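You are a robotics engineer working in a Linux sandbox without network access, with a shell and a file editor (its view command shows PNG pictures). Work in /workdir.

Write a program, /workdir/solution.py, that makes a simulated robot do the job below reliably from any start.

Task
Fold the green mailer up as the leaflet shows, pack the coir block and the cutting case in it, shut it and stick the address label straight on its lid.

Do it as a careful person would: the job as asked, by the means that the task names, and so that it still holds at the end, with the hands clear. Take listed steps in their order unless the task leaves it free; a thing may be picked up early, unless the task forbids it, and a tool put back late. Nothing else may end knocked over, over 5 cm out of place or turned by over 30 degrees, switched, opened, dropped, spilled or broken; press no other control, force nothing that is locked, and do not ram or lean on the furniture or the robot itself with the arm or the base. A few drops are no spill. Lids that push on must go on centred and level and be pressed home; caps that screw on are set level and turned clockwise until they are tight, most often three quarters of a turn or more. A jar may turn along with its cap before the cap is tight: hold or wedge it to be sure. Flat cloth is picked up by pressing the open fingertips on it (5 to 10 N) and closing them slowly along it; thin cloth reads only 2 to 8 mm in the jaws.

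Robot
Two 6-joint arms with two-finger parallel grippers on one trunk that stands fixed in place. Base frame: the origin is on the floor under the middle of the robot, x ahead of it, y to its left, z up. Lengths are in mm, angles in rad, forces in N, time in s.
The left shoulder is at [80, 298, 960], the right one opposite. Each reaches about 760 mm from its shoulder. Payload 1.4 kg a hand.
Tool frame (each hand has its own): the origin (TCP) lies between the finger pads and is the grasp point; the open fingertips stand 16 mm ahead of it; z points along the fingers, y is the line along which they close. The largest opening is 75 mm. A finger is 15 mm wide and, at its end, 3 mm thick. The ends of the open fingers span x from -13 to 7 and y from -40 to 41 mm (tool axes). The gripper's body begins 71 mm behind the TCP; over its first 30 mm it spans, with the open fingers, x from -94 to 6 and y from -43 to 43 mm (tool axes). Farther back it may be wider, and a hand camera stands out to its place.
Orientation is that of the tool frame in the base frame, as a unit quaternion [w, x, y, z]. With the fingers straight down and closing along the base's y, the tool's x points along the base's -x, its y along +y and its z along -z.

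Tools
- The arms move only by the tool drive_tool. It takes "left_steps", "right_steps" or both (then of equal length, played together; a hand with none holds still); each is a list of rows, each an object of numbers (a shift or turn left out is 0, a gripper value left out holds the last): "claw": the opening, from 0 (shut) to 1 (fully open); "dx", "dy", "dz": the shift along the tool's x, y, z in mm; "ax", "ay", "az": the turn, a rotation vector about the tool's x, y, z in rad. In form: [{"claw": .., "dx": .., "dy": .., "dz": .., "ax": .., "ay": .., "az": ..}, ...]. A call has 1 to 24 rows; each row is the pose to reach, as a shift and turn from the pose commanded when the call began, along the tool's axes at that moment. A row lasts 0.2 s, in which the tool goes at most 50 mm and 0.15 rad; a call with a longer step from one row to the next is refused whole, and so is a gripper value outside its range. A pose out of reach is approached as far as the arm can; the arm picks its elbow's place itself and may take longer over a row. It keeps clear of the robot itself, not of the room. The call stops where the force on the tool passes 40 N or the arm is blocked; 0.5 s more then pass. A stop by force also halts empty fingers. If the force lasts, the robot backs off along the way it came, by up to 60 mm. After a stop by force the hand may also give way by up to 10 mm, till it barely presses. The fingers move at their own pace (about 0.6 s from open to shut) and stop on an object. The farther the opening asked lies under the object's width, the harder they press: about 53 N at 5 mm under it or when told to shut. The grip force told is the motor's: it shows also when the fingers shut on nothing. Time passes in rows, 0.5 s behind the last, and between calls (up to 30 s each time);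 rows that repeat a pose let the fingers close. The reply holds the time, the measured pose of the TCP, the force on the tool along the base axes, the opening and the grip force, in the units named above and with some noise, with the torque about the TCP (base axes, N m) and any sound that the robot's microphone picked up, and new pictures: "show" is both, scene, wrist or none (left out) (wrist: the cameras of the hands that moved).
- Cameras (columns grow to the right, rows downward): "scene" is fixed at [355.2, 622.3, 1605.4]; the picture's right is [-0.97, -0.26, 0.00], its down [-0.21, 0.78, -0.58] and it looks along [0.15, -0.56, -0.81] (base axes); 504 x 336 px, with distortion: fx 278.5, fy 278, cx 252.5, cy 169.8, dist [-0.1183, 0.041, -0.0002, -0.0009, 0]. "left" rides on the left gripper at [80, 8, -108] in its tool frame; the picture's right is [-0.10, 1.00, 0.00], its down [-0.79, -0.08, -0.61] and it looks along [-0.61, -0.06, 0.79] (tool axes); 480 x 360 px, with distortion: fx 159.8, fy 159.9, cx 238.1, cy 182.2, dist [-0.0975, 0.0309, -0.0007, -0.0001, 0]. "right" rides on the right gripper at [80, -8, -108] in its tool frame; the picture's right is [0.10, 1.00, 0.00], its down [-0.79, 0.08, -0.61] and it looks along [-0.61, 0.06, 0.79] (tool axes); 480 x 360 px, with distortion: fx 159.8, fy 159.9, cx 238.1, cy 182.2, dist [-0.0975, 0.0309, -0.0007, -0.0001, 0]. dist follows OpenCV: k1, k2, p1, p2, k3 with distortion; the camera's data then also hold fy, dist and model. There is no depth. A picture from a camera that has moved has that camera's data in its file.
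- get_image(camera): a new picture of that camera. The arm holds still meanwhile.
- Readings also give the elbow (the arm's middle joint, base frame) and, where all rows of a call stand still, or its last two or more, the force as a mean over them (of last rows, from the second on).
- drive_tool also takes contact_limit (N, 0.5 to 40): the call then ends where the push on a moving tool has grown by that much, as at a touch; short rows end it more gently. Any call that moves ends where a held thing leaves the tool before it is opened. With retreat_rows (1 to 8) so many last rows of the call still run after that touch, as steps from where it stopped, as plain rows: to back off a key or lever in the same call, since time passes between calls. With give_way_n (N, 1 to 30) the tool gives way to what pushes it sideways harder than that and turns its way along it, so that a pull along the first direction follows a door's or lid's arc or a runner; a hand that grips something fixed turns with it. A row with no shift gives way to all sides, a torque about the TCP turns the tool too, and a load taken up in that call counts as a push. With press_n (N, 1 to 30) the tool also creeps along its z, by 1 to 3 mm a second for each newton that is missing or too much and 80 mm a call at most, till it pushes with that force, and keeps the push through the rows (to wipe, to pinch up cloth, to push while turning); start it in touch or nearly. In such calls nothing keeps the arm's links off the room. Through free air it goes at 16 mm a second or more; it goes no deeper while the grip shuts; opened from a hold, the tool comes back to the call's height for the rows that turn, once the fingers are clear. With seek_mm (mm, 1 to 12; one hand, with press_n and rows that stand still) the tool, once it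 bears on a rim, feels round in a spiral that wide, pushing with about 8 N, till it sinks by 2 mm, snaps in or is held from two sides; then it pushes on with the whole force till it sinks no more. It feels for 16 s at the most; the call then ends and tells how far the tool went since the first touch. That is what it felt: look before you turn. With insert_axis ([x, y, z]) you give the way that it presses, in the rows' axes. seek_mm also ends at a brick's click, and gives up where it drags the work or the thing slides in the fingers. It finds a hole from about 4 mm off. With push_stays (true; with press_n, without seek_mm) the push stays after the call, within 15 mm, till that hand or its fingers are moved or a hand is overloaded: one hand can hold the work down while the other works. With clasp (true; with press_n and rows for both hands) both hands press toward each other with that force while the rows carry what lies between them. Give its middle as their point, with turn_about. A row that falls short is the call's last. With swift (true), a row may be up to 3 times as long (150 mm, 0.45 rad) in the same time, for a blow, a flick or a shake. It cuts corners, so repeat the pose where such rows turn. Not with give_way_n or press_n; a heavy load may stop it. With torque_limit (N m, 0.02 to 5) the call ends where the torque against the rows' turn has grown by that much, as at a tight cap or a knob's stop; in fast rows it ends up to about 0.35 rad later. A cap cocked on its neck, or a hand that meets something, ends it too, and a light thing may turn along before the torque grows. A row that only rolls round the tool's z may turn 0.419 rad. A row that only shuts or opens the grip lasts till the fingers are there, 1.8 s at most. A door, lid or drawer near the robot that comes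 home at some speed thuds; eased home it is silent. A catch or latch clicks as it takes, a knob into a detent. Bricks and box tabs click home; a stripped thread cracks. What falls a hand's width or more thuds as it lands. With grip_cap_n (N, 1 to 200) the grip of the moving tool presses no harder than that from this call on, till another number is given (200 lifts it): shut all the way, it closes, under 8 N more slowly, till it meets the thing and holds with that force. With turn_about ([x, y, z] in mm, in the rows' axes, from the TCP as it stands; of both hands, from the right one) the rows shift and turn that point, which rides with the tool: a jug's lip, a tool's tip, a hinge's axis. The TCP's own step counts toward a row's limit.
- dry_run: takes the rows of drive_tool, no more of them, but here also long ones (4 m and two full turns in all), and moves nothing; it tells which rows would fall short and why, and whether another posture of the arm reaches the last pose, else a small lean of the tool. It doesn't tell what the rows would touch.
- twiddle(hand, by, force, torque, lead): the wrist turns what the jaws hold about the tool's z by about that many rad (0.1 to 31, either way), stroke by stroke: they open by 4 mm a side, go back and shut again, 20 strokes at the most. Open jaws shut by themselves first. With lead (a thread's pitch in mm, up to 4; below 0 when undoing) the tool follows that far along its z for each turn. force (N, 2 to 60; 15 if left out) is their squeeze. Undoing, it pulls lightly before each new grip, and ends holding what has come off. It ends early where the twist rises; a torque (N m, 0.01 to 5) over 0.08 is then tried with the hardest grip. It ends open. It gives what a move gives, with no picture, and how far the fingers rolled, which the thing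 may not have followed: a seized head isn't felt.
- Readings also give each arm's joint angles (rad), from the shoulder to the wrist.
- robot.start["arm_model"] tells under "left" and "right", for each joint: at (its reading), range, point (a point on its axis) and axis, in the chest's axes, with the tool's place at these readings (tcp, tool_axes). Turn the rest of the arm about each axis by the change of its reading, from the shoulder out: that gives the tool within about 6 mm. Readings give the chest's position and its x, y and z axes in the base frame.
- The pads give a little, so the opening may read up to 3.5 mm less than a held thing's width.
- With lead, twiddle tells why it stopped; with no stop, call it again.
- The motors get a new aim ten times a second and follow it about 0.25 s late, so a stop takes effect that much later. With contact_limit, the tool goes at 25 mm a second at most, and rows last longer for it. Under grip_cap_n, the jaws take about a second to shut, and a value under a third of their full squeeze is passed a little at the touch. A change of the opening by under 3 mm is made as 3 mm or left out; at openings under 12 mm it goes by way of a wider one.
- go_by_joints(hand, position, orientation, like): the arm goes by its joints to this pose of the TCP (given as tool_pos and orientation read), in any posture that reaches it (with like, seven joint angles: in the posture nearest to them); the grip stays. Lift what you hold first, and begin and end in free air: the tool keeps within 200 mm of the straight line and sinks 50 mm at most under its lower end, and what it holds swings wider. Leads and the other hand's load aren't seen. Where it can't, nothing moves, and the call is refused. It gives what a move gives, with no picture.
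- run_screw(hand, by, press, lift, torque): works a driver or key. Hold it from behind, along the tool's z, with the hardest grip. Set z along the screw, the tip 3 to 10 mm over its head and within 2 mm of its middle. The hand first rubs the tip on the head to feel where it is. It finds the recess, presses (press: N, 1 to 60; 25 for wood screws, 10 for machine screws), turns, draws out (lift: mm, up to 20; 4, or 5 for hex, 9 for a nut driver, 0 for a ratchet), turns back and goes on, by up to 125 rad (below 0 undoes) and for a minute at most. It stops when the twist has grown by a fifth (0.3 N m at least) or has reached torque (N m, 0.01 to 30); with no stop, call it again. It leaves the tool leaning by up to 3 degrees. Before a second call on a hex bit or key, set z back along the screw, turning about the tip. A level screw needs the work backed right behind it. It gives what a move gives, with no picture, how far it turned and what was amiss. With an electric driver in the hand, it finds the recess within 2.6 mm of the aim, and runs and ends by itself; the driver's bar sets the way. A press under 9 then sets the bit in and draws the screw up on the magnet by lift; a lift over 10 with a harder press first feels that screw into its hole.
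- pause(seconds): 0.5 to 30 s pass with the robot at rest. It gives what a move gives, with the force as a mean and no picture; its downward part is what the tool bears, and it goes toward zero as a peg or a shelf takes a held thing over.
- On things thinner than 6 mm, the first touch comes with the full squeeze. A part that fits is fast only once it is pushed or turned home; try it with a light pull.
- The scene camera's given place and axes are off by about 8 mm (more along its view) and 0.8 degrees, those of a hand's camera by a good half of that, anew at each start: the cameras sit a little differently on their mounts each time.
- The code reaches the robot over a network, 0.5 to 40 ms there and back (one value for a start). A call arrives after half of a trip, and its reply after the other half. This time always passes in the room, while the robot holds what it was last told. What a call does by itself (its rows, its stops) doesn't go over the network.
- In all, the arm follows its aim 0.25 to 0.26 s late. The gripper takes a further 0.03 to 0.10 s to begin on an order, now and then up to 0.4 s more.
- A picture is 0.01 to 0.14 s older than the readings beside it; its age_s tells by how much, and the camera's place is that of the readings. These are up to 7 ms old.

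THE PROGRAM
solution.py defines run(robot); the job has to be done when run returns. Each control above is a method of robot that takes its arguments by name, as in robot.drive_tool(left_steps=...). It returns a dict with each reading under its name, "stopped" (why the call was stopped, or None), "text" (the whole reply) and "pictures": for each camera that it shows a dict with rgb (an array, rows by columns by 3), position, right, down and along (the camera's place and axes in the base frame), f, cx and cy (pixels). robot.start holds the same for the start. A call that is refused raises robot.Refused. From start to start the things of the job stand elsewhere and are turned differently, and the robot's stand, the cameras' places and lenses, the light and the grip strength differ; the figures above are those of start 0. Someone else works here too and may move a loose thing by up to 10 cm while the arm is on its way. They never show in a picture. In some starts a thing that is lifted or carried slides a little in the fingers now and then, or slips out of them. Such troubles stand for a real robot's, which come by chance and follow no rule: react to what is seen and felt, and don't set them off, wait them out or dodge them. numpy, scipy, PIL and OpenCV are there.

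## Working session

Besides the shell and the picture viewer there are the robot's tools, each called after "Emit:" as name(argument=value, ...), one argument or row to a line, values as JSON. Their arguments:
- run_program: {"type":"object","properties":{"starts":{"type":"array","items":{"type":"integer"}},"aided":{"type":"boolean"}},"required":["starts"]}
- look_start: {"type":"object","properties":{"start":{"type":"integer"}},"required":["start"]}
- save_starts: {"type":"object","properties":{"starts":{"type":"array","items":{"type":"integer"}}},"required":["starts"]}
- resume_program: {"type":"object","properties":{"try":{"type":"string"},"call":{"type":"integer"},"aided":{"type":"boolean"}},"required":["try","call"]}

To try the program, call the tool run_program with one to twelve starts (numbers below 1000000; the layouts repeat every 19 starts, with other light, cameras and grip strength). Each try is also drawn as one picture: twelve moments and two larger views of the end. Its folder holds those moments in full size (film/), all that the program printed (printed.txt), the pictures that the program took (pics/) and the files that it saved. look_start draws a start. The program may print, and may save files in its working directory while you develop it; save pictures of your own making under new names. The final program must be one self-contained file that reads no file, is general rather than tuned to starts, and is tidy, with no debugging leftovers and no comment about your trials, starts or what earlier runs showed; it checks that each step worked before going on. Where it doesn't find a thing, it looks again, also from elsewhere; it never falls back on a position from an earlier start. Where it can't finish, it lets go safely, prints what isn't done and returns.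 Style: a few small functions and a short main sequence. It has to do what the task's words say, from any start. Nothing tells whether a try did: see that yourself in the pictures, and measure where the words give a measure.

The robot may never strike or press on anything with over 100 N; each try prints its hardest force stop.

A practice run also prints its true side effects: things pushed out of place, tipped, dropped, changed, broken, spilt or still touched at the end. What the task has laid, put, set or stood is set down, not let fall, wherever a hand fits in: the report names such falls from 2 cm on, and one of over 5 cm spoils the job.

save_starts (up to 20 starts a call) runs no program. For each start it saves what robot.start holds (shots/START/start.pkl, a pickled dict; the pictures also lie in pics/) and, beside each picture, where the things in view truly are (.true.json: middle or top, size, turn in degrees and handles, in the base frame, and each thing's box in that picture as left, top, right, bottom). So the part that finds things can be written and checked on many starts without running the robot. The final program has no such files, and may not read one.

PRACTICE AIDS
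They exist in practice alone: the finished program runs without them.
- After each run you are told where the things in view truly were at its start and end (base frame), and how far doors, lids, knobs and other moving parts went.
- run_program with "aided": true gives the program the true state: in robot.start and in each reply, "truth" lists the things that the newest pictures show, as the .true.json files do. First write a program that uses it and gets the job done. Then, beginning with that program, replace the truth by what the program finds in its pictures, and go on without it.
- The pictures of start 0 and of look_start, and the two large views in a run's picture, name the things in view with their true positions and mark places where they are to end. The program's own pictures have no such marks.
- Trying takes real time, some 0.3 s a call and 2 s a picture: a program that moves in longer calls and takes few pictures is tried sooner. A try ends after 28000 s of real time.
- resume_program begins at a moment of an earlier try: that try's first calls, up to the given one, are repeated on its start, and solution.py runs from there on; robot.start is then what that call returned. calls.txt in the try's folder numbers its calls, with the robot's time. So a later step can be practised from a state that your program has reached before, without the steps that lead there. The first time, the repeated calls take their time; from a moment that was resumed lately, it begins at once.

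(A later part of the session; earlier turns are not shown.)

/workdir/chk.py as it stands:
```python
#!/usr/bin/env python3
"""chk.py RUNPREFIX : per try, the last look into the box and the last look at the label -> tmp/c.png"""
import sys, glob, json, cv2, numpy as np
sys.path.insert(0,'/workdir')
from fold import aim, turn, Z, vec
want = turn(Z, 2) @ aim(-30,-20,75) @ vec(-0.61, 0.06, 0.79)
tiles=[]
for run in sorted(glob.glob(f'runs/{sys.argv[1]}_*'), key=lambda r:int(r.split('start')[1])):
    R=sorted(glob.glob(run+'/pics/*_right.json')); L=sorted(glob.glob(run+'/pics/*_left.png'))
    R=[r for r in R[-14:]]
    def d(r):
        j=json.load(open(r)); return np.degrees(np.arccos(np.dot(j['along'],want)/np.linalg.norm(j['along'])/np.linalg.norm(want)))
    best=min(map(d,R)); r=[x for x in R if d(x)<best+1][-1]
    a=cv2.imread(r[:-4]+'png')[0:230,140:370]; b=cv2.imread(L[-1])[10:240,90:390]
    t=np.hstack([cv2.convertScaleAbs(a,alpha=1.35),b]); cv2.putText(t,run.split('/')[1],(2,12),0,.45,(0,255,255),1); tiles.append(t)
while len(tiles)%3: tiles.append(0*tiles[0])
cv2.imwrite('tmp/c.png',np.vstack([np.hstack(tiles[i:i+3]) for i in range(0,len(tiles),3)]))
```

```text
truly, parts that move: green mailer left inner wall turns from 90 (shut) to 0 (open) degrees: -0 at the start, -3.7 to 110 on the way, 91 at the end; green mailer left wall top turns from 90 (shut) to 0 (open) degrees: -0 at the start, -3.8 to 99.1 on the way, 88.3 at the end; green mailer left front ear turns from 90 (shut) to 0 (open) degrees: -0 at the start, -29.5 to 155.3 on the way, 89.4 at the end; green mailer left outer wall turns from 90 (shut) to 0 (open) degrees: -0 at the start, -4.1 to 90.4 on the way, 89.5 at the end; green mailer right front ear turns from 90 (shut) to 0 (open) degrees: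 -0 at the start, -29.5 to 151.1 on the way, 89.4 at the end; green mailer front wall turns from 90 (shut) to 0 (open) degrees: 0 at the start, 0 to 149.1 on the way, 89.3 at the end; green mailer left back ear turns from 90 (shut) to 0 (open) degrees: 0 at the start, -1.1 to 160.7 on the way, 89.5 at the end; green mailer right outer wall turns from 90 (shut) to 0 (open) degrees: -0 at the start, -1.4 to 90.4 on the way, 89.5 at the end
stick_label: the label was not seen over the lid

start 90: the program ran to its end; ended at 1018 s after 484 calls; force stops 0; side effects: none; picture: runs/115_start90/film.png
truly, at the start (base frame, mm): green mailer middle [436.0, -30.0, 736.0], turned -145.0 degrees; coir block middle [404.0, 190.0, 743.0], turned 94.0 degrees; green mailer inside top [439.0, -33.0, 738.0], turned -145.0 degrees; cutting case middle [535.0, 277.0, 743.0], turned 58.0 degrees; address label middle [434.0, -366.0, 810.0], turned -96.0 degrees; green mailer right back ear middle [388.0, -161.0, 736.0], turned to 0.0 degrees (shut 90.0, open 0.0); green mailer right outer wall middle [334.0, -102.0, 736.0], turned to -0.0 degrees (shut 90.0, open 0.0); green mailer right wall top middle [307.0, -121.0, 736.0], turned to -0.0 degrees (shut 90.0, open 0.0); green mailer right inner wall middle [281.0, -140.0, 736.0], turned to -0.0 degrees (shut 90.0, open 0.0); green mailer right lid wing middle [442.0, -222.0, 736.0], turned to 0.0 degrees (shut 90.0, open 0.0); green mailer front wall middle [390.0, 36.0, 736.0], turned to 0.0 degrees (shut 90.0, open 0.0); green mailer left front ear middle [484.0, 101.0, 736.0], turned to -0.0 degrees (shut 90.0, open 0.0); green mailer back wall middle [483.0, -96.0, 736.0], turned to -0.0 degrees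 (shut 90.0, open 0.0); green mailer right front ear middle [296.0, -31.0, 736.0], turned to -0.0 degrees (shut 90.0, open 0.0); green mailer lid middle [529.0, -161.0, 736.0], turned to -0.0 degrees (shut 90.0, open 0.0); green mailer left outer wall middle [539.0, 42.0, 736.0], turned to -0.0 degrees (shut 90.0, open 0.0)
truly, at the end (base frame, mm): green mailer inside top [494.0, -39.0, 738.0], turned -89.0 degrees; address label middle [490.0, -35.0, 795.0], turned -86.0 degrees; label feeder middle [481.0, -371.0, 772.0], turned -96.0 degrees; green mailer right wall top middle [492.0, -131.0, 796.0], turned to 89.0 degrees (shut 90.0, open 0.0); green mailer right front ear middle [463.0, -132.0, 765.0], turned to 89.4 degrees (shut 90.0, open 0.0); green mailer right outer wall middle [492.0, -135.0, 766.0], turned to 89.5 degrees (shut 90.0, open 0.0); green mailer right inner wall middle [492.0, -127.0, 767.0], turned to 90.3 degrees (shut 90.0, open 0.0); green mailer right lid wing middle [493.0, -123.0, 772.0], turned to 91.2 degrees (shut 90.0, open 0.0); green mailer left wall top middle [489.0, 54.0, 796.0], turned to 86.4 degrees (shut 90.0, open 0.0); green mailer left front ear middle [459.0, 53.0, 765.0], turned to 89.4 degrees (shut 90.0, open 0.0); green mailer left outer wall middle [489.0, 57.0, 766.0], turned to 89.5 degrees (shut 90.0, open 0.0); green mailer front wall middle [438.0, -40.0, 766.0], turned to 89.3 degrees (shut 90.0, open 0.0); green mailer tuck flap middle [442.0, -40.0, 765.0], turned to 88.1 degrees (shut 90.0, open 0.0); green mailer left inner wall middle [489.0, 50.0, 767.0], turned to 92.9 degrees (shut 90.0, open 0.0); green mailer lid middle [491.0, -39.0, 793.0], turned to 91.5 degrees (shut 90.0, open 0.0)
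truly, parts that move: green mailer right back ear turns from 90 (shut) to 0 (open) degrees: 0 at the start, -6.3 to 158.8 on the way, 89.5 at the end; green mailer right outer wall turns from 90 (shut) to 0 (open) degrees: -0 at the start, -0.6 to 90.5 on the way, 89.5 at the end; green mailer right wall top turns from 90 (shut) to 0 (open) degrees: -0 at the start, -0.1 to 98.7 on the way, 89 at the end; green mailer right inner wall turns from 90 (shut) to 0 (open) degrees: -0 at the start, -0 to 111.2 on the way, 90.3 at the end; green mailer right lid wing turns from 90 (shut) to 0 (open) degrees: 0 at the start, 0 to 155.5 on the way, 91.2 at the end; green mailer front wall turns from 90 (shut) to 0 (open) degrees: 0 at the start, -0.2 to 149.2 on the way, 89.3 at the end; green mailer left front ear turns from 90 (shut) to 0 (open) degrees: -0 at the start, -29.9 to 154.9 on the way, 89.4 at the end; green mailer back wall turns from 90 (shut) to 0 (open) degrees: -0 at the start, -0 to 91.3 on the way, 91.2 at the end
fold_right_side: the flap has slid in the left hand

start 91: the program ran to its end; ended at 894 s after 417 calls; force stops 1, the hardest at 40 N; side effects: none; picture: runs/115_start91/film.png
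truly, at the start (base frame, mm): green mailer middle [359.0, 78.0, 736.0], turned -86.0 degrees; coir block middle [344.0, 369.0, 743.0], turned 162.0 degrees; green mailer inside top [363.0, 78.0, 738.0], turned -86.0 degrees; cutting case middle [474.0, 422.0, 743.0], turned -11.0 degrees; address label middle [342.0, -303.0, 810.0], turned -108.0 degrees; green mailer right front ear middle [288.0, -42.0, 736.0], turned to -0.0 degrees (shut 90.0, open 0.0); green mailer left inner wall middle [345.0, 268.0, 736.0], turned to -0.0 degrees (shut 90.0, open 0.0); green mailer left wall top middle [347.0, 236.0, 736.0], turned to -0.0 degrees (shut 90.0, open 0.0); green mailer left front ear middle [271.0, 187.0, 736.0], turned to -0.0 degrees (shut 90.0, open 0.0); green mailer front wall middle [278.0, 72.0, 736.0], turned to 0.0 degrees (shut 90.0, open 0.0); green mailer left outer wall middle [350.0, 203.0, 736.0], turned to -0.0 degrees (shut 90.0, open 0.0); green mailer right outer wall middle [368.0, -47.0, 736.0], turned to -0.0 degrees (shut 90.0, open 0.0); green mailer right wall top middle [371.0, -80.0, 736.0], turned to -0.0 degrees (shut 90.0, open 0.0); green mailer right inner wall middle [373.0, -112.0, 736.0], turned to -0.0 degrees (shut 90.0, open 0.0); green mailer left back ear middle [430.0, 199.0, 736.0], turned to 0.0 degrees (shut 90.0, open 0.0); green mailer right back ear middle [447.0, -31.0, 736.0], turned to 0.0 degrees (shut 90.0, open 0.0)
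truly, at the end (base frame, mm): green mailer inside top [481.0, -33.0, 738.0], turned -87.0 degrees; address label middle [483.0, -33.0, 795.0], turned -86.0 degrees; label feeder middle [388.0, -317.0, 772.0], turned -108.0 degrees; green mailer right wall top middle [483.0, -125.0, 795.0], turned to 91.4 degrees (shut 90.0, open 0.0); green mailer right outer wall middle [483.0, -129.0, 766.0], turned to 89.5 degrees (shut 90.0, open 0.0); green mailer right inner wall middle [483.0, -122.0, 767.0], turned to 87.9 degrees (shut 90.0, open 0.0); green mailer right lid wing middle [484.0, -116.0, 772.0], turned to 91.9 degrees (shut 90.0, open 0.0); green mailer left wall top middle [472.0, 60.0, 796.0], turned to 89.2 degrees (shut 90.0, open 0.0); green mailer left front ear middle [443.0, 58.0, 765.0], turned to 89.4 degrees (shut 90.0, open 0.0); green mailer left outer wall middle [472.0, 63.0, 766.0], turned to 89.5 degrees (shut 90.0, open 0.0); green mailer left inner wall middle [472.0, 56.0, 767.0], turned to 90.1 degrees (shut 90.0, open 0.0); green mailer front wall middle [426.0, -36.0, 766.0], turned to 89.3 degrees (shut 90.0, open 0.0); green mailer tuck flap middle [429.0, -36.0, 765.0], turned to 88.1 degrees (shut 90.0, open 0.0); green mailer lid middle [478.0, -33.0, 793.0], turned to 91.5 degrees (shut 90.0, open 0.0)
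truly, parts that move: green mailer right front ear turns from 90 (shut) to 0 (open) degrees: -0 at the start, -30.6 to 153.4 on the way, 89.4 at the end; green mailer left inner wall turns from 90 (shut) to 0 (open) degrees: -0 at the start, -1.1 to 111.1 on the way, 90.1 at the end; green mailer left wall top turns from 90 (shut) to 0 (open) degrees: -0 at the start, -3.4 to 99.3 on the way, 89.2 at the end; green mailer left front ear turns from 90 (shut) to 0 (open) degrees: -0 at the start, -30.6 to 155.1 on the way, 89.4 at the end; green mailer front wall turns from 90 (shut) to 0 (open) degrees: 0 at the start, 0 to 149.3 on the way, 89.3 at the end; green mailer left outer wall turns from 90 (shut) to 0 (open) degrees: -0 at the start, -6.1 to 90.4 on the way, 89.5 at the end; green mailer right outer wall turns from 90 (shut) to 0 (open) degrees: -0 at the start, -0.5 to 90.4 on the way, 89.5 at the end; green mailer right wall top turns from 90 (shut) to 0 (open) degrees: -0 at the start, -0.1 to 98.7 on the way, 91.4 at the end

start 92: the program ran to its end; ended at 901 s after 422 calls; force stops 0; side effects: none; picture: runs/115_start92/film.png
truly, at the start (base frame, mm): green mailer middle [471.0, 53.0, 736.0], turned -121.0 degrees; coir block middle [455.0, 328.0, 743.0], turned 13.0 degrees; green mailer inside top [474.0, 51.0, 738.0], turned -121.0 degrees; cutting case middle [596.0, 289.0, 743.0], turned -45.0 degrees; address label middle [543.0, -332.0, 810.0], turned -60.0 degrees; green mailer right inner wall middle [371.0, -109.0, 736.0], turned to -0.0 degrees (shut 90.0, open 0.0); green mailer right front ear middle [343.0, -4.0, 736.0], turned to -0.0 degrees (shut 90.0, open 0.0); green mailer right wall top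 middle [388.0, -82.0, 736.0], turned to -0.0 degrees (shut 90.0, open 0.0); green mailer right outer wall middle [405.0, -54.0, 736.0], turned to -0.0 degrees (shut 90.0, open 0.0); green mailer right back ear middle [479.0, -86.0, 736.0], turned to 0.0 degrees (shut 90.0, open 0.0); green mailer front wall middle [402.0, 95.0, 736.0], turned to 0.0 degrees (shut 90.0, open 0.0); green mailer right lid wing middle [553.0, -121.0, 736.0], turned to 0.0 degrees (shut 90.0, open 0.0); green mailer back wall middle [540.0, 11.0, 736.0], turned to -0.0 degrees (shut 90.0, open 0.0); green mailer left front ear middle [463.0, 193.0, 736.0], turned to -0.0 degrees (shut 90.0, open 0.0); green mailer lid middle [608.0, -31.0, 736.0], turned to -0.0 degrees (shut 90.0, open 0.0)
truly, at the end (base frame, mm): green mailer inside top [500.0, -58.0, 738.0], turned -91.0 degrees; address label middle [500.0, -59.0, 795.0], turned -90.0 degrees; label feeder middle [585.0, -308.0, 772.0], turned -60.0 degrees; green mailer right wall top middle [495.0, -150.0, 796.0], turned to 89.7 degrees (shut 90.0, open 0.0); green mailer right outer wall middle [495.0, -154.0, 766.0], turned to 89.5 degrees (shut 90.0, open 0.0); green mailer right inner wall middle [495.0, -147.0, 767.0], turned to 89.6 degrees (shut 90.0, open 0.0); green mailer right lid wing middle [496.0, -141.0, 772.0], turned to 92.5 degrees (shut 90.0, open 0.0); green mailer front wall middle [444.0, -57.0, 766.0], turned to 89.3 degrees (shut 90.0, open 0.0); green mailer tuck flap middle [447.0, -57.0, 765.0], turned to 88.1 degrees (shut 90.0, open 0.0); green mailer lid middle [496.0, -58.0, 793.0], turned to 91.5 degrees (shut 90.0, open 0.0); green mailer left wall top middle [497.0, 35.0, 796.0], turned to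 89.5 degrees (shut 90.0, open 0.0); green mailer left front ear middle [468.0, 35.0, 765.0], turned to 89.4 degrees (shut 90.0, open 0.0)
truly, parts that move: green mailer right inner wall turns from 90 (shut) to 0 (open) degrees: -0 at the start, -0 to 109.6 on the way, 89.6 at the end; green mailer right front ear turns from 90 (shut) to 0 (open) degrees: -0 at the start, -29.3 to 153.9 on the way, 89.4 at the end; green mailer right wall top turns from 90 (shut) to 0 (open) degrees: -0 at the start, -0.1 to 98.9 on the way, 89.7 at the end; green mailer right outer wall turns from 90 (shut) to 0 (open) degrees: -0 at the start, -0.7 to 90.5 on the way, 89.5 at the end; green mailer right back ear turns from 90 (shut) to 0 (open) degrees: 0 at the start, -6.4 to 161 on the way, 89.5 at the end; green mailer front wall turns from 90 (shut) to 0 (open) degrees: 0 at the start, 0 to 149 on the way, 89.3 at the end; green mailer right lid wing turns from 90 (shut) to 0 (open) degrees: 0 at the start, 0 to 157.4 on the way, 92.5 at the end; green mailer back wall turns from 90 (shut) to 0 (open) degrees: -0 at the start, -0 to 91.3 on the way, 91.2 at the end

start 93: the program ran to its end; ended at 998 s after 470 calls; force stops 0; side effects: none; picture: runs/115_start93/film.png
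truly, at the start (base frame, mm): green mailer middle [429.0, -65.0, 736.0], turned -75.0 degrees; coir block middle [443.0, 331.0, 743.0], turned 31.0 degrees; green mailer inside top [433.0, -64.0, 738.0], turned -75.0 degrees; cutting case middle [530.0, 200.0, 743.0], turned -46.0 degrees; address label middle [409.0, -416.0, 810.0], turned -103.0 degrees; green mailer right front ear middle [382.0, -197.0, 736.0], turned to -0.0 degrees (shut 90.0, open 0.0); green mailer front wall middle [351.0, -86.0, 736.0], turned to 0.0 degrees (shut 90.0, open 0.0); green mailer right outer wall middle [462.0, -186.0, 736.0], turned to -0.0 degrees (shut 90.0, open 0.0); green mailer left inner wall middle [379.0, 119.0, 736.0], turned to -0.0 degrees (shut 90.0, open 0.0); green mailer left wall top middle [388.0, 88.0, 736.0], turned to -0.0 degrees (shut 90.0, open 0.0); green mailer right wall top middle [470.0, -218.0, 736.0], turned to -0.0 degrees (shut 90.0, open 0.0); green mailer left front ear middle [322.0, 25.0, 736.0], turned to -0.0 degrees (shut 90.0, open 0.0); green mailer left outer wall middle [396.0, 56.0, 736.0], turned to -0.0 degrees (shut 90.0, open 0.0); green mailer right inner wall middle [479.0, -249.0, 736.0], turned to -0.0 degrees (shut 90.0, open 0.0); green mailer right back ear middle [536.0, -155.0, 736.0], turned to 0.0 degrees (shut 90.0, open 0.0); green mailer left back ear middle [476.0, 67.0, 736.0], turned to 0.0 degrees (shut 90.0, open 0.0)
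truly, at the end (base frame, mm): green mailer inside top [514.0, -52.0, 738.0], turned -90.0 degrees; address label middle [511.0, -51.0, 795.0], turned -89.0 degrees; label feeder middle [456.0, -427.0, 772.0], turned -103.0 degrees; green mailer right wall top middle [510.0, -144.0, 796.0], turned to 86.7 degrees (shut 90.0, open 0.0); green mailer right outer wall middle [510.0, -148.0, 766.0], turned to 89.5 degrees (shut 90.0, open 0.0); green mailer right inner wall middle [510.0, -141.0, 767.0], turned to 92.6 degrees (shut 90.0, open 0.0); green mailer right lid wing middle [511.0, -136.0, 772.0], turned to 89.3 degrees (shut 90.0, open 0.0); green mailer front wall middle [458.0, -52.0, 766.0], turned to 89.3 degrees (shut 90.0, open 0.0); green mailer tuck flap middle [461.0, -52.0, 765.0], turned to 88.1 degrees (shut 90.0, open 0.0); green mailer lid middle [510.0, -52.0, 793.0], turned to 91.5 degrees (shut 90.0, open 0.0); green mailer left wall top middle [510.0, 41.0, 796.0], turned to 85.2 degrees (shut 90.0, open 0.0); green mailer left front ear middle [480.0, 41.0, 765.0], turned to 89.4 degrees (shut 90.0, open 0.0)
truly, parts that move: green mailer right front ear turns from 90 (shut) to 0 (open) degrees: -0 at the start, -29.4 to 154.3 on the way, 89.4 at the end; green mailer front wall turns from 90 (shut) to 0 (open) degrees: 0 at the start, 0 to 149.1 on the way, 89.3 at the end; green mailer right outer wall turns from 90 (shut) to 0 (open) degrees: -0 at the start, -0.9 to 90.4 on the way, 89.5 at the end; green mailer left inner wall turns from 90 (shut) to 0 (open) degrees: -0 at the start, -3.7 to 111.2 on the way, 94 at the end; green mailer left wall top turns from 90 (shut) to 0 (open) degrees: -0 at the start, -3.9 to 99.4 on the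 way, 85.2 at the end; green mailer right wall top turns from 90 (shut) to 0 (open) degrees: -0 at the start, -0.1 to 98.6 on the way, 86.7 at the end; green mailer left front ear turns from 90 (shut) to 0 (open) degrees: -0 at the start, -29.4 to 155.6 on the way, 89.4 at the end; green mailer left outer wall turns from 90 (shut) to 0 (open) degrees: -0 at the start, -4.6 to 90.4 on the way, 89.5 at the end
clear_table: the coir block is not in the hand
clear_table: stopped in row 8 (left hand): the held thing left the tool; the commanded pose is now the measured one

start 94: the program ran to its end; ended at 923 s after 429 calls; force stops 0; side effects: none; picture: runs/115_start94/film.png
truly, at the start (base frame, mm): green mailer middle [359.0, 109.0, 736.0], turned -92.0 degrees; coir block middle [431.0, 440.0, 743.0], turned 115.0 degrees; green mailer inside top [363.0, 108.0, 738.0], turned -92.0 degrees; cutting case middle [594.0, 414.0, 743.0], turned -154.0 degrees; address label middle [438.0, -247.0, 810.0], turned -93.0 degrees; green mailer left front ear middle [283.0, 226.0, 736.0], turned to -0.0 degrees (shut 90.0, open 0.0); green mailer left wall top middle [363.0, 267.0, 736.0], turned to -0.0 degrees (shut 90.0, open 0.0); green mailer left inner wall middle [364.0, 299.0, 736.0], turned to -0.0 degrees (shut 90.0, open 0.0); green mailer left outer wall middle [362.0, 234.0, 736.0], turned to -0.0 degrees (shut 90.0, open 0.0); green mailer right front ear middle [276.0, -4.0, 736.0], turned to -0.0 degrees (shut 90.0, open 0.0); green mailer right outer wall middle [355.0, -17.0, 736.0], turned to -0.0 degrees (shut 90.0, open 0.0); green mailer right wall top middle [354.0, -50.0, 736.0], turned to -0.0 degrees (shut 90.0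, open 0.0); green mailer front wall middle [278.0, 111.0, 736.0], turned to -0.0 degrees (shut 90.0, open 0.0); green mailer right inner wall middle [353.0, -82.0, 736.0], turned to -0.0 degrees (shut 90.0, open 0.0); green mailer left back ear middle [442.0, 221.0, 736.0], turned to 0.0 degrees (shut 90.0, open 0.0); green mailer right back ear middle [435.0, -9.0, 736.0], turned to 0.0 degrees (shut 90.0, open 0.0)
truly, at the end (base frame, mm): green mailer inside top [490.0, -39.0, 738.0], turned -89.0 degrees; address label middle [490.0, -41.0, 795.0], turned -88.0 degrees; label feeder middle [486.0, -249.0, 772.0], turned -93.0 degrees; green mailer right wall top middle [488.0, -132.0, 796.0], turned to 84.8 degrees (shut 90.0, open 0.0); green mailer right front ear middle [459.0, -132.0, 765.0], turned to 89.4 degrees (shut 90.0, open 0.0); green mailer right outer wall middle [488.0, -135.0, 766.0], turned to 89.5 degrees (shut 90.0, open 0.0); green mailer right inner wall middle [488.0, -128.0, 767.0], turned to 94.5 degrees (shut 90.0, open 0.0); green mailer right lid wing middle [489.0, -123.0, 772.0], turned to 92.5 degrees (shut 90.0, open 0.0); green mailer left wall top middle [485.0, 53.0, 796.0], turned to 87.8 degrees (shut 90.0, open 0.0); green mailer front wall middle [434.0, -40.0, 766.0], turned to 89.3 degrees (shut 90.0, open 0.0); green mailer left front ear middle [455.0, 53.0, 765.0], turned to 89.4 degrees (shut 90.0, open 0.0); green mailer tuck flap middle [437.0, -40.0, 765.0], turned to 88.1 degrees (shut 90.0, open 0.0); green mailer lid middle [487.0, -39.0, 793.0], turned to 91.4 degrees (shut 90.0, open 0.0); green mailer left outer wall middle [484.0, 57.0, 766.0], turned to 89.5 degrees (shut 90.0, open 0.0); green mailer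 left inner wall middle [485.0, 50.0, 767.0], turned to 91.5 degrees (shut 90.0, open 0.0)
truly, parts that move: green mailer left front ear turns from 90 (shut) to 0 (open) degrees: -0 at the start, -29.3 to 155.4 on the way, 89.4 at the end; green mailer left wall top turns from 90 (shut) to 0 (open) degrees: -0 at the start, -4.2 to 99.1 on the way, 87.8 at the end; green mailer left inner wall turns from 90 (shut) to 0 (open) degrees: -0 at the start, -2.6 to 111.1 on the way, 91.5 at the end; green mailer left outer wall turns from 90 (shut) to 0 (open) degrees: -0 at the start, -5 to 90.4 on the way, 89.5 at the end; green mailer right front ear turns from 90 (shut) to 0 (open) degrees: -0 at the start, -29.3 to 151.2 on the way, 89.4 at the end; green mailer right outer wall turns from 90 (shut) to 0 (open) degrees: -0 at the start, -0.6 to 90.4 on the way, 89.5 at the end; green mailer right wall top turns from 90 (shut) to 0 (open) degrees: -0 at the start, -0.1 to 98.7 on the way, 84.8 at the end; green mailer front wall turns from 90 (shut) to 0 (open) degrees: -0 at the start, -0 to 149 on the way, 89.3 at the end

start 114: the program ran to its end; ended at 893 s after 416 calls; force stops 0; side effects: none; picture: runs/115_start114/film.png
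truly, at the start (base frame, mm): green mailer middle [463.0, 121.0, 736.0], turned -82.0 degrees; coir block middle [461.0, 426.0, 743.0], turned -86.0 degrees; green mailer inside top [467.0, 121.0, 738.0], turned -82.0 degrees; cutting case middle [566.0, 416.0, 743.0], turned 76.0 degrees; address label middle [530.0, -239.0, 810.0], turned -115.0 degrees; green mailer right front ear middle [399.0, -3.0, 736.0], turned to -0.0 degrees (shut 90.0, open 0.0); green mailer front wall middle [383.0, 110.0, 736.0], turned to 0.0 degrees (shut 90.0, open 0.0); green mailer right outer wall middle [480.0, -3.0, 736.0], turned to -0.0 degrees (shut 90.0, open 0.0); green mailer right wall top middle [484.0, -36.0, 736.0], turned to -0.0 degrees (shut 90.0, open 0.0); green mailer right inner wall middle [488.0, -68.0, 736.0], turned to -0.0 degrees (shut 90.0, open 0.0); green mailer left front ear middle [369.0, 224.0, 736.0], turned to -0.0 degrees (shut 90.0, open 0.0); green mailer right back ear middle [557.0, 18.0, 736.0], turned to 0.0 degrees (shut 90.0, open 0.0); green mailer back wall middle [544.0, 132.0, 736.0], turned to -0.0 degrees (shut 90.0, open 0.0); green mailer left outer wall middle [446.0, 245.0, 736.0], turned to -0.0 degrees (shut 90.0, open 0.0); green mailer left inner wall middle [438.0, 310.0, 736.0], turned to -0.0 degrees (shut 90.0, open 0.0); label feeder middle [573.0, -259.0, 772.0], turned -115.0 degrees
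truly, at the end (base frame, mm): green mailer inside top [517.0, -69.0, 738.0], turned -87.0 degrees; address label middle [518.0, -70.0, 795.0], turned -88.0 degrees; label feeder middle [574.0, -259.0, 772.0], turned -115.0 degrees; green mailer right wall top middle [518.0, -162.0, 796.0], turned to 89.2 degrees (shut 90.0, open 0.0); green mailer right front ear middle [489.0, -163.0, 765.0], turned to 89.4 degrees (shut 90.0, open 0.0); green mailer right outer wall middle [518.0, -165.0, 766.0], turned to 89.5 degrees (shut 90.0, open 0.0); green mailer right inner wall middle [518.0, -158.0, 767.0], turned to 90.1 degrees (shut 90.0, open 0.0); green mailer right lid wing middle [519.0, -153.0, 772.0], turned to 90.8 degrees (shut 90.0, open 0.0); green mailer front wall middle [461.0, -72.0, 766.0], turned to 89.3 degrees (shut 90.0, open 0.0); green mailer tuck flap middle [464.0, -72.0, 765.0], turned to 88.1 degrees (shut 90.0, open 0.0); green mailer lid middle [513.0, -69.0, 793.0], turned to 91.4 degrees (shut 90.0, open 0.0)
truly, parts that move: green mailer right front ear turns from 90 (shut) to 0 (open) degrees: -0 at the start, -30.4 to 154.7 on the way, 89.4 at the end; green mailer front wall turns from 90 (shut) to 0 (open) degrees: 0 at the start, 0 to 149.2 on the way, 89.3 at the end; green mailer right outer wall turns from 90 (shut) to 0 (open) degrees: -0 at the start, -0.1 to 90.4 on the way, 89.5 at the end; green mailer right wall top turns from 90 (shut) to 0 (open) degrees: -0 at the start, -0.1 to 98.9 on the way, 89.2 at the end; green mailer right inner wall turns from 90 (shut) to 0 (open) degrees: -0 at the start, -0 to 109.8 on the way, 90.1 at the end; green mailer left front ear turns from 90 (shut) to 0 (open) degrees: -0 at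 the start, -30.4 to 154.8 on the way, 89.4 at the end; green mailer right back ear turns from 90 (shut) to 0 (open) degrees: 0 at the start, -5.8 to 160.1 on the way, 89.5 at the end; green mailer back wall turns from 90 (shut) to 0 (open) degrees: -0 at the start, -0 to 91.3 on the way, 91.2 at the end
```

```bash
cd /workdir && ./chk.py 115 && cat runs/115_start91/printed.txt; grep -v -e drive_tool$ -e get_image$ -e pause$ runs/115_start91/calls.txt runs/115_start101/calls.txt runs/112_start77/calls.txt runs/112_start79/calls.txt; ls runs/115_start91/film; tail -64 runs/115_start91/calls.txt | awk '{printf "%s:%s%s ", $1,$2,($4=="drive_tool"?"":"("$4")")}'
```

```text
runs/115_start91/calls.txt:203 434.7 s go_by_joints
runs/115_start91/calls.txt:244 513.2 s go_by_joints
runs/115_start101/calls.txt:207 439.4 s go_by_joints
runs/115_start101/calls.txt:248 517.2 s go_by_joints
runs/112_start77/calls.txt:226 466.0 s go_by_joints
runs/112_start77/calls.txt:268 546.8 s go_by_joints
runs/112_start77/calls.txt:347 694.4 s go_by_joints
runs/112_start77/calls.txt:375 751.6 s go_by_joints
runs/112_start79/calls.txt:220 457.4 s go_by_joints
runs/112_start79/calls.txt:261 539.6 s go_by_joints
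00_0s.png
01_42s.png
02_66s.png
03_116s.png
04_168s.png
05_213s.png
06_299s.png
07_374s.png
08_519s.png
09_716s.png
10_795s.png
11_894s.png
354:733.6 355:735.6 356:737.3 357:741.1 358:743.0 359:747.5 360:753.0 361:754.5 362:755.9 363:755.9(get_image) 364:758.4 365:758.4(get_image) 366:762.0 367:762.0(get_image) 368:763.1 369:764.2 370:766.8 371:767.7 372:768.9 373:770.0 374:771.2 375:772.3 376:774.0 377:782.2 378:785.3 379:789.2 380:792.1 381:794.9 382:797.8 383:800.7 384:803.6 385:806.3 386:809.2 387:812.1 388:814.9 389:817.8 390:820.6 391:823.3 392:826.3 393:829.0 394:832.0 395:834.7 396:837.5 397:840.4 398:843.2 399:846.3 400:849.1 401:851.8 402:854.8 403:857.5 404:860.5 405:863.2 406:866.0 407:868.9 408:871.7 409:874.6 410:877.4 411:880.1 412:883.0 413:885.8 414:887.1 415:887.2(get_image) 416:893.0 417:894.1 
```

View /workdir/tmp/c.png

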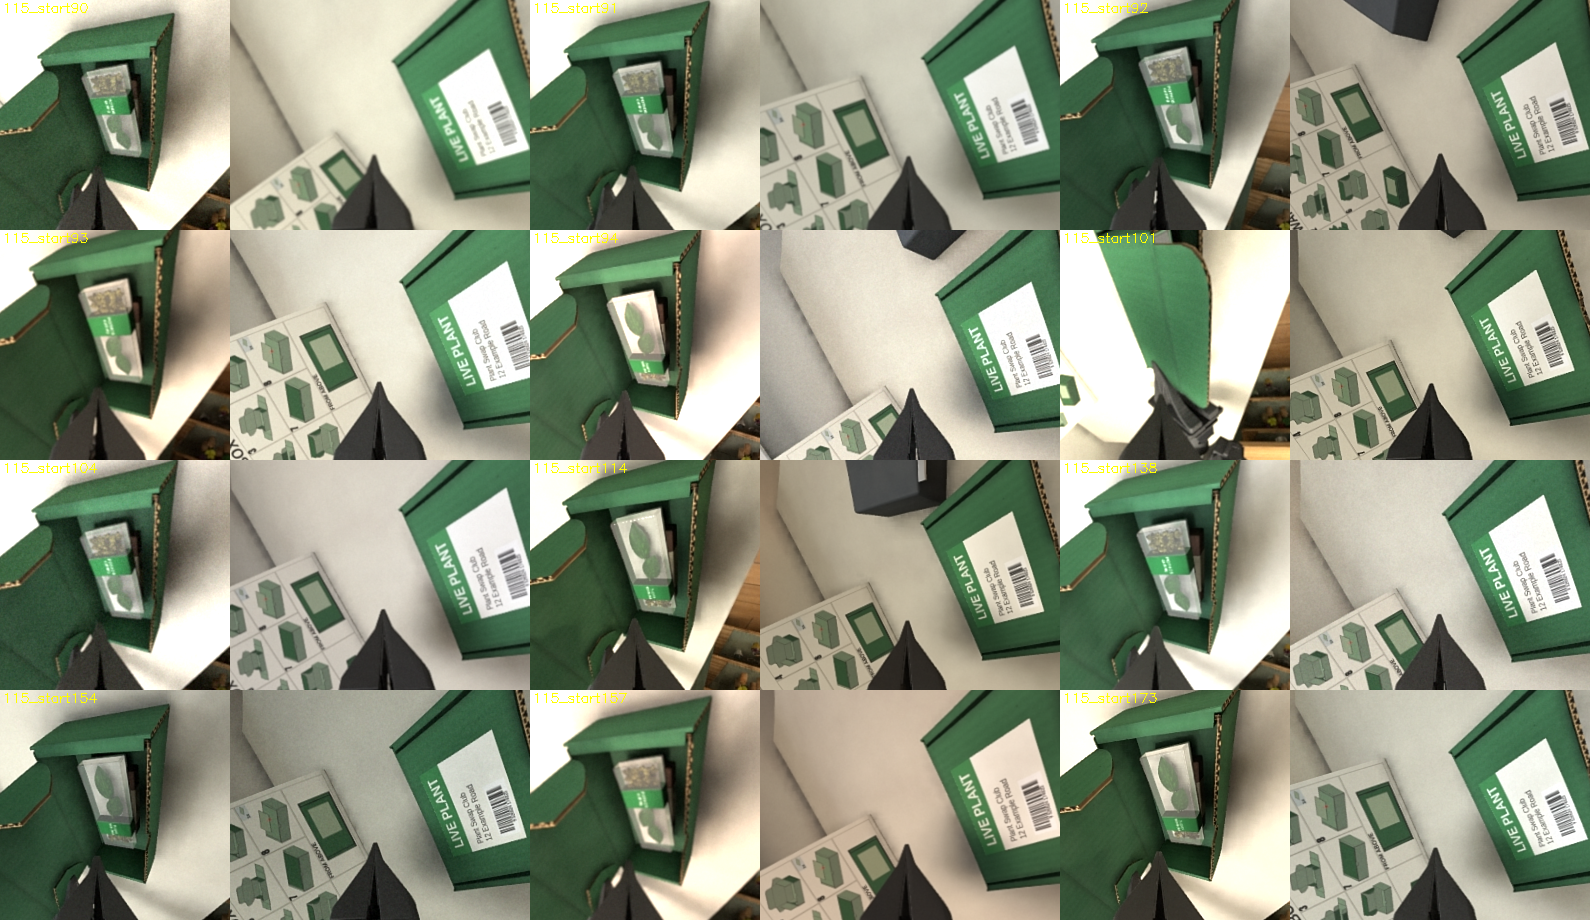

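```bash
cd /workdir && grep -c go_by_joints runs/115_*/calls.txt; python3 - <<'E'
import cv2, glob, numpy as np
fs=sorted(glob.glob('runs/115_start101/pics/*_right.png'))[-18:-12]
ims=[cv2.putText(cv2.imread(f), f.split('/')[-1], (5,20), 0, .6, (0,0,255), 2) for f in fs]
cv2.imwrite('tmp/c.png', np.vstack([np.hstack(ims[:3]),np.hstack(ims[3:])]))
E
grep -n "suppress" src/[5-8]*.py; cat src/8_sides.py
```

```text
runs/115_start101/calls.txt:2
runs/115_start104/calls.txt:2
runs/115_start114/calls.txt:0
runs/115_start138/calls.txt:0
runs/115_start154/calls.txt:2
runs/115_start157/calls.txt:2
runs/115_start173/calls.txt:4
runs/115_start90/calls.txt:0
runs/115_start91/calls.txt:2
runs/115_start92/calls.txt:0
runs/115_start93/calls.txt:2
runs/115_start94/calls.txt:2
src/8_sides.py:145:        with suppress(Trouble):
src/8_sides.py:148:        with suppress(Trouble):
src/8q_label.py:157:    with suppress(Trouble):                                  # from here on the label sticks
src/8q_label.py:175:    with suppress(Trouble):
src/8q_label.py:180:        with suppress(Trouble):
src/8q_label.py:191:    with suppress(Trouble):
src/8q_label.py:205:        with suppress(Trouble):
# ---------------------------------------------------------------- ears and side walls

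def on_ear(arm, end, wall, angle, r=38, up=0, off=5, force=0):
    """The shut fingertips behind an ear of the front wall (end -1) or the back wall (end 1)."""
    s, (along, inward) = arm.side, swing(end * X, wall)
    ear, normal = s * Y * cos(angle) + inward * sin(angle), inward * cos(angle) - s * Y * sin(angle)
    leans = ((-35, -22, -21), (32, 32, 22), (55, 68, 80)) if end > 0 else ((-35, -12, 0), (25, 30, 28), (60, 70, 75))
    lean_u, lean_v, roll = (np.interp(angle, (0, 90, 150), values) for values in leans)
    return Way(vec(51.5 * end, 92.4 * s, 1.5 + up) + 14 * along + r * ear - off * normal,
               aim(lean_u, lean_v * s, roll * s), 0, force * normal)


def fold_ear(rig, arm, wall):
    """Sweep an ear far into the box, so that it springs back to square."""
    end, name = 1 if wall == 'back' else -1, f'{arm.name} {wall} ear'
    rig.travel(arm, on_ear(arm, end, rig.angles[wall], -12, 100, 90, 14))
    rig.look(arm)
    way = partial(on_ear, arm, end, rig.angles[wall])
    rig.go(arm, way(-12, 60, 15, 14), way(-12, off=14))
    rig.go(arm, *[way(angle, force=2 if angle < 30 else 1.2) for angle in (0, 25, 50, 70, 90, 110, 130, 152 + 2 * end)], step=10)
    stuck = norm(arm.lag) > 14
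    rig.pause(4)
    rig.go(arm, way(125, force=1), way(100), way(80), way(80, up=70, off=40), step=12)
    rig.bend({name: 40 if stuck else 88})
    if stuck:
        raise Trouble(f'the {name} did not go in')


def before_front(arm, angle, up=0, **more):
    along, inward = swing(-X, angle)
    return Way(vec(-51.5, 55 * arm.side, 1.5 + up) + 40 * along - 5 * inward, aim(-30, 20 * arm.side, -90 * arm.side), **more)


def seat_front(rig, arm):
    """Push the front wall upright."""
    rig.travel(arm, before_front(arm, 50, 70, gap=0))
    rig.go(arm, before_front(arm, 55), before_front(arm, 91, push=1.5 * X), step=8)
    rig.go(arm, before_front(arm, 60), before_front(arm, 60, 70), step=10)


def side_tool(arm, angle):
    return turn(X, -arm.side * np.interp(angle, (0, 90, 150), (48, 25, 0)))


def beside(arm, v, z):
    return Way(vec(-5, v * arm.side, z), side_tool(arm, 0) @ aim(-30), gap=0)


def under_side(arm, angle):
    """The shut fingertips under the end of a side panel, which stands at an angle."""
    along, inward = swing(arm.side * Y, angle)
    p = vec(-5, 95.7 * arm.side, 1.5) + 106 * along - (4 + 17 * np.tan(np.radians(max(47 - angle, 0)))) * inward
    return Way(p, side_tool(arm, angle) @ aim(-30), push=1.6 * inward)


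def fork(arm, angle, outside=118):
    """One finger leads the inner wall over to an angle, while the other keeps outside the outer wall."""
    s, (along, inward) = arm.side, swing(arm.side * Y, angle)
    finger = vec(np.interp(angle, (130, 190), (-5, 26)), 94 * s, 62) + 37 * along - 3 * inward
    gap = min(np.interp(angle, (195, 230, 255), (118, 106, 100)), outside) - finger[1] * s if angle > 180 else 60
    R = side_tool(arm, angle) @ aim(-np.interp(angle, (130, 190), (30, 44)))
    return Way(finger + s * R[:, 1] * gap / 2, R, gap,
               np.interp(angle, (90, 150), (2, 3.5)) * (inward if angle < 180 else -Z * cos(angle - 180)))


def astride(arm, z, u=26, lean=44, **more):
    """The jaws astride a side wall."""
    return Way(vec(u, 92 * arm.side, z), aim(-lean), **more)


def tilted_up(holder, hold):
    """The holding hand's waypoint that lifts the far side panel off the table."""
    pivot, R = 100 * holder.side * Y, turn(X, -8 * holder.side)
    return Way(pivot + R @ (hold.p - pivot) + (26 if holder.holds == 'flap' else 8) * Z, R @ hold.R)


def set_back(rig, angle, force=7):
    """Lead the held flap so that it stands at an angle to the floor as the right hand sees it."""
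    left = rig.left
    left.frame = flat(*rig.right.frame.p[:2], left.frame.yaw)
    left.frame.p += left.frame.R[:, 1] * (left.here().p[1] - on_flap(angle).p[1])
    rig.go(left, on_flap(angle, push=-force * Z), step=6)
    rig.bend({'back': angle - 3})


def check_seat(holder):
    if holder.lag[2] > 10:
        raise Trouble(f'the {holder.holds} has slid in the {holder.name} hand')


def raise_side(rig, arm):
    """Get a fingertip under the flat side panel, stand it up and lead its end in over the ears."""
    holder, side = rig.other(arm), arm.name + ' '
    hold = holder.here()
    rig.go(holder, Way(push=-Z), tilted_up(holder, hold))
    rig.go(arm, beside(arm, 245, 12), beside(arm, 200, 10), step=12)
    rig.go(holder, hold, step=10)
    check_seat(holder)
    rig.go(holder, Way(push=-8 * Z))
    rig.bend({side + 'outer': 7, side + 'top': 4, side + 'inner': 4}, 4)
    rig.look(arm)
    if holder.holds == 'flap':
        set_back(rig, 91)
    rig.go(arm, *[under_side(arm, angle) for angle in (12, 25, 40, 55, 70, 85)], step=12)
    rig.go(arm, *[fork(arm, angle) for angle in (92, 110, 130, 150)], step=8)
    rig.go(arm, *[fork(arm, angle) for angle in (165, 180, 195)], step=8)


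def raise_curled_side(rig, arm):
    """Stand up a side panel that has been rolled before: the outer finger pushes, the inner one passes over it."""
    R = turn(X, -35 * arm.side) @ aim(-40)
    ways = [Way(vec(15, v * arm.side, z) - 33 * arm.side * R[:, 1], R, 66) for v, z in ((185, 90), (175, 35), (135, 35), (103, 45))]
    rig.travel(arm, ways[0])
    rig.go(arm, *ways[1:], fork(arm, 195, 98), step=8)


def roll_side(rig, arm):
    """Raise a side panel and roll it over the ears."""
    side = arm.name + ' '
    rig.travel(arm, beside(arm, 250, 60))
    rig.look(arm)
    curled = rig.angles[side + 'outer'] > 20
    (raise_curled_side if curled else raise_side)(rig, arm)
    rig.bend({side + 'outer': 86, side + 'top': 75, side + 'inner': 35}, 15)
    rig.look(arm, dict.fromkeys((side + 'outer', side + 'top', side + 'inner'), 0))
    if rig.angles[side + 'outer'] < 60:
        raise Trouble(f'the {side}side panel did not come up')
    rig.go(arm, *[fork(arm, angle, 98 if curled else 118) for angle in (210, 225, 240)], step=8)
    rig.bend({side + part: 90 for part in ('outer', 'top', 'inner')}, 1)


def lock_side(rig, arm):
    """Pinch the side wall, lifting its tab over the floor, and press its top down till the tab clicks in."""
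    rig.heard = ''
    for rise in (8, 12, 6, 15):
        rig.go(arm, Way(vec(26, 90 * arm.side, 22), aim(-44), gap=28), step=8, grip_cap_n=200)
        rig.go(arm, *[astride(arm, 22 + rise * share, gap=gap, push=2 * Z) for share, gap in ((.4, 20), (.8, 14), (1, 10), (1, 0))])
        if not 7 < arm.width < 35:
            break
        if arm.width > 11:
            continue
        rig.go(arm, Way(), Way(), grip_cap_n=4)
        rig.go(arm, astride(arm, 11), step=4)
        arm.lever = vec(6, 0, -77)
        with suppress(Trouble):
            for force in (5, 10, 15):
                rig.go(arm, Way(push=-force * Z))
        with suppress(Trouble):
            rig.go(arm, Way(push=-3 * Z, gap=24), Way(), grip_cap_n=200)
        arm.lever = NIL
        rig.go(arm, astride(arm, 25, 20, gap=24))
        if 'click' in rig.heard:
            return
    raise Trouble(f'the {arm.name} side wall did not click')


def on_wall(arm, **more):
    return astride(arm, 30, -5, 36, **more)


def side_work(arm):
    return ([on_ear(arm, end, 85, angle) for end in (-1, 1) for angle in (0, 90, 150)]
            + [beside(arm, 250, 12), under_side(arm, 45), under_side(arm, 88), fork(arm, 150), fork(arm, 195), astride(arm, 11)])


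def take_wall(rig, arm):
    if arm.holds != 'wall':
        rig.travel(arm, behind(on_wall(arm), 70, gap=36))
        rig.look(arm)
        rig.go(arm, behind(on_wall(arm), 55), on_wall(arm), step=15)
        pinch(rig, arm, 'wall', 8.6)


def fold_ears(rig, arm):
    for wall in ('back', 'front'):
        fold_ear(rig, arm, wall)
    if arm is rig.right:
        seat_front(rig, arm)


def fold_side(rig, arm):
    """Roll and lock a side wall, and keep hold of it."""
    roll_side(rig, arm)
    lock_side(rig, arm)
    rig.go(arm, on_wall(arm))
    pinch(rig, arm, 'wall', 8.6)


def fold_right_ears(rig):
    """Fold in the right ears, while the left hand holds the flap."""
    left, right = rig.arms
    take_flap(rig)
    work = {right: side_work(right) + [before_front(right, 55)], left: [on_flap(83), on_flap(89, -24), tilted_up(left, on_flap(90))]}
    rig.carry(left, best_spot(rig, flat(425, 140, 24), work))
    rig.go(left, Way(push=-7 * Z))
    rig.bend({'back': 78}, 10)
    rig.travel(right, beside(right, 250, 100))
    rig.look(right)
    set_back(rig, 88, 10)
    fold_ears(rig, right)


def fold_right_side(rig):
    if rig.tries and rig.angles['right outer'] < 15:
        fold_right_ears(rig)
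    if rig.angles['right outer'] < 78:
        take_flap(rig)
        set_back(rig, 91)
        fold_side(rig, rig.right)


def lean_lid_back(rig):
    """Bend the lid back a little, so that its wing is out of the left side panel's way."""
    left = rig.left
    take_wall(rig, rig.right)
    take_flap(rig)
    rig.go(left, on_flap(90), *[on_flap(89, lid, push=X) for lid in (-8, -16, -24)], step=10)
    rig.pause(3)
    rig.go(left, on_flap(89, -8), step=10)
    rig.bend({'lid': -8})
    let_go(rig, left, distance=80)
    rig.travel(left, Way((0, 260, 200), aim(-20, 30, 60)))


def fold_left_ears(rig):
    """Fold in the left ears, while the right hand holds the right side wall."""
    left, right = rig.arms
    take_wall(rig, right)
    work = {left: side_work(left), right: [on_wall(right), tilted_up(right, on_wall(right))]}
    rig.carry(right, best_spot(rig, flat(430, 110, -6), work))
    rig.go(right, Way(push=-8 * Z))
    fold_ears(rig, left)


def fold_left_side(rig):
    left, right = rig.arms
    if rig.tries and rig.angles['left outer'] < 15:
        fold_left_ears(rig)
    if rig.angles['left outer'] < 78:
        take_wall(rig, right)
        rig.go(right, Way(push=-8 * Z))
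        fold_side(rig, left)
        let_go(rig, right, 36, 100)
    rig.bend({name: 90 for name in PANELS if name.split()[-1] in ('ear', 'front', 'back', 'outer', 'top', 'inner')}, 1.2)
    rest(rig, right)
```

View /workdir/tmp/c.png

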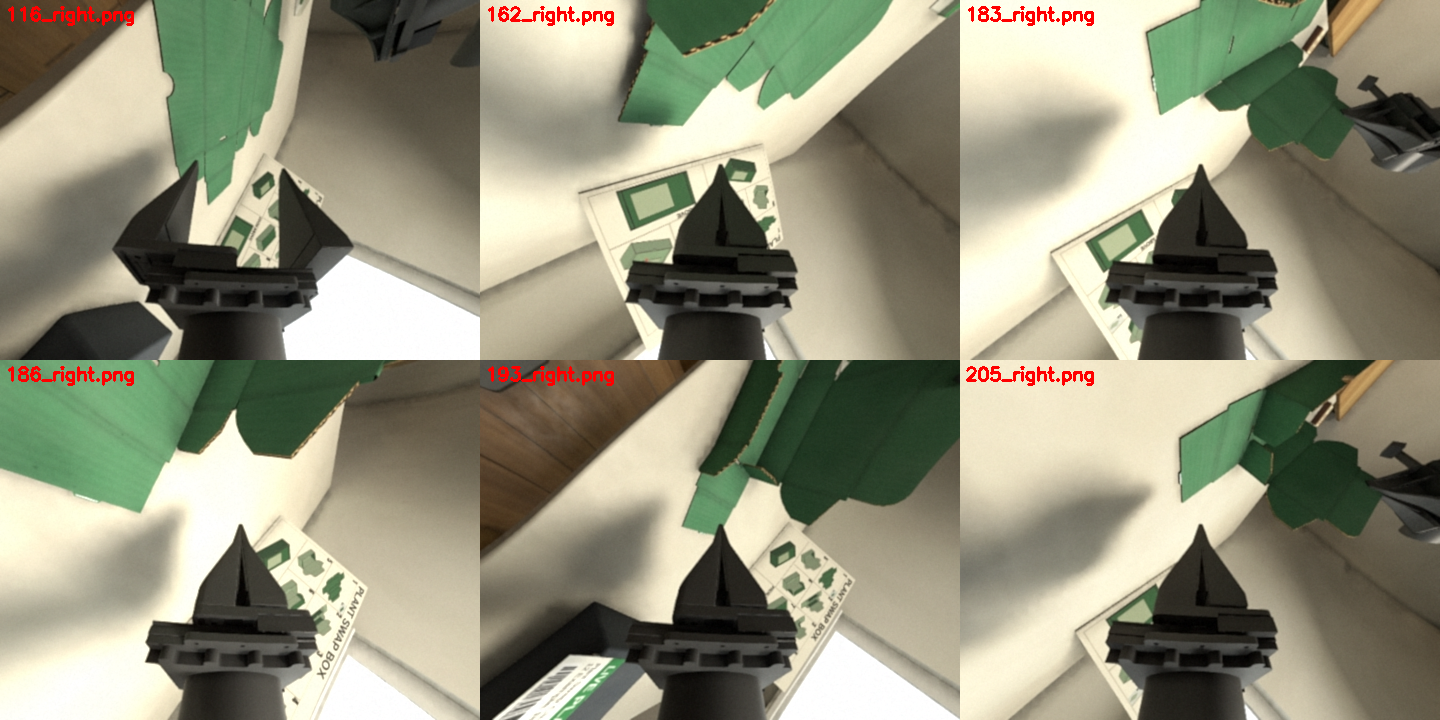

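```bash
cd /workdir && python3 - <<'E'
import cv2, glob, numpy as np
fs=sorted(glob.glob('runs/115_start101/pics/*_right.png'))[-9:]+sorted(glob.glob('runs/115_start101/pics/*_left.png'))[-7:]
ims=[cv2.putText(cv2.resize(cv2.imread(f),None,fx=.8,fy=.8,interpolation=cv2.INTER_AREA), f.split('/')[-1], (5,20), 0, .6, (0,0,255), 2) for f in fs]
cv2.imwrite('tmp/c.png', np.vstack([np.hstack(ims[i:i+4]) for i in range(0,16,4)]))
E
ls runs/115_start101/pics/*.png | tail -45 | xargs -n1 basename | tr '\n' ' '
```

```text
076_left.png 093_left.png 109_left.png 114_left.png 116_right.png 128_left.png 131_left.png 147_left.png 158_left.png 162_right.png 167_left.png 183_right.png 186_right.png 193_right.png 205_right.png 211_right.png 216_right.png 249_left.png 256_left.png 263_left.png 269_left.png 273_left.png 295_left.png 297_left.png 313_left.png 315_left.png 317_left.png 333_left.png 335_left.png 342_right.png 350_left.png 362_right.png 371_right.png 375_right.png 381_right.png 392_right.png 401_right.png 403_right.png 416_left.png 428_right.png 430_right.png 442_left.png 444_left.png 447_left.png 497_left.png 
```

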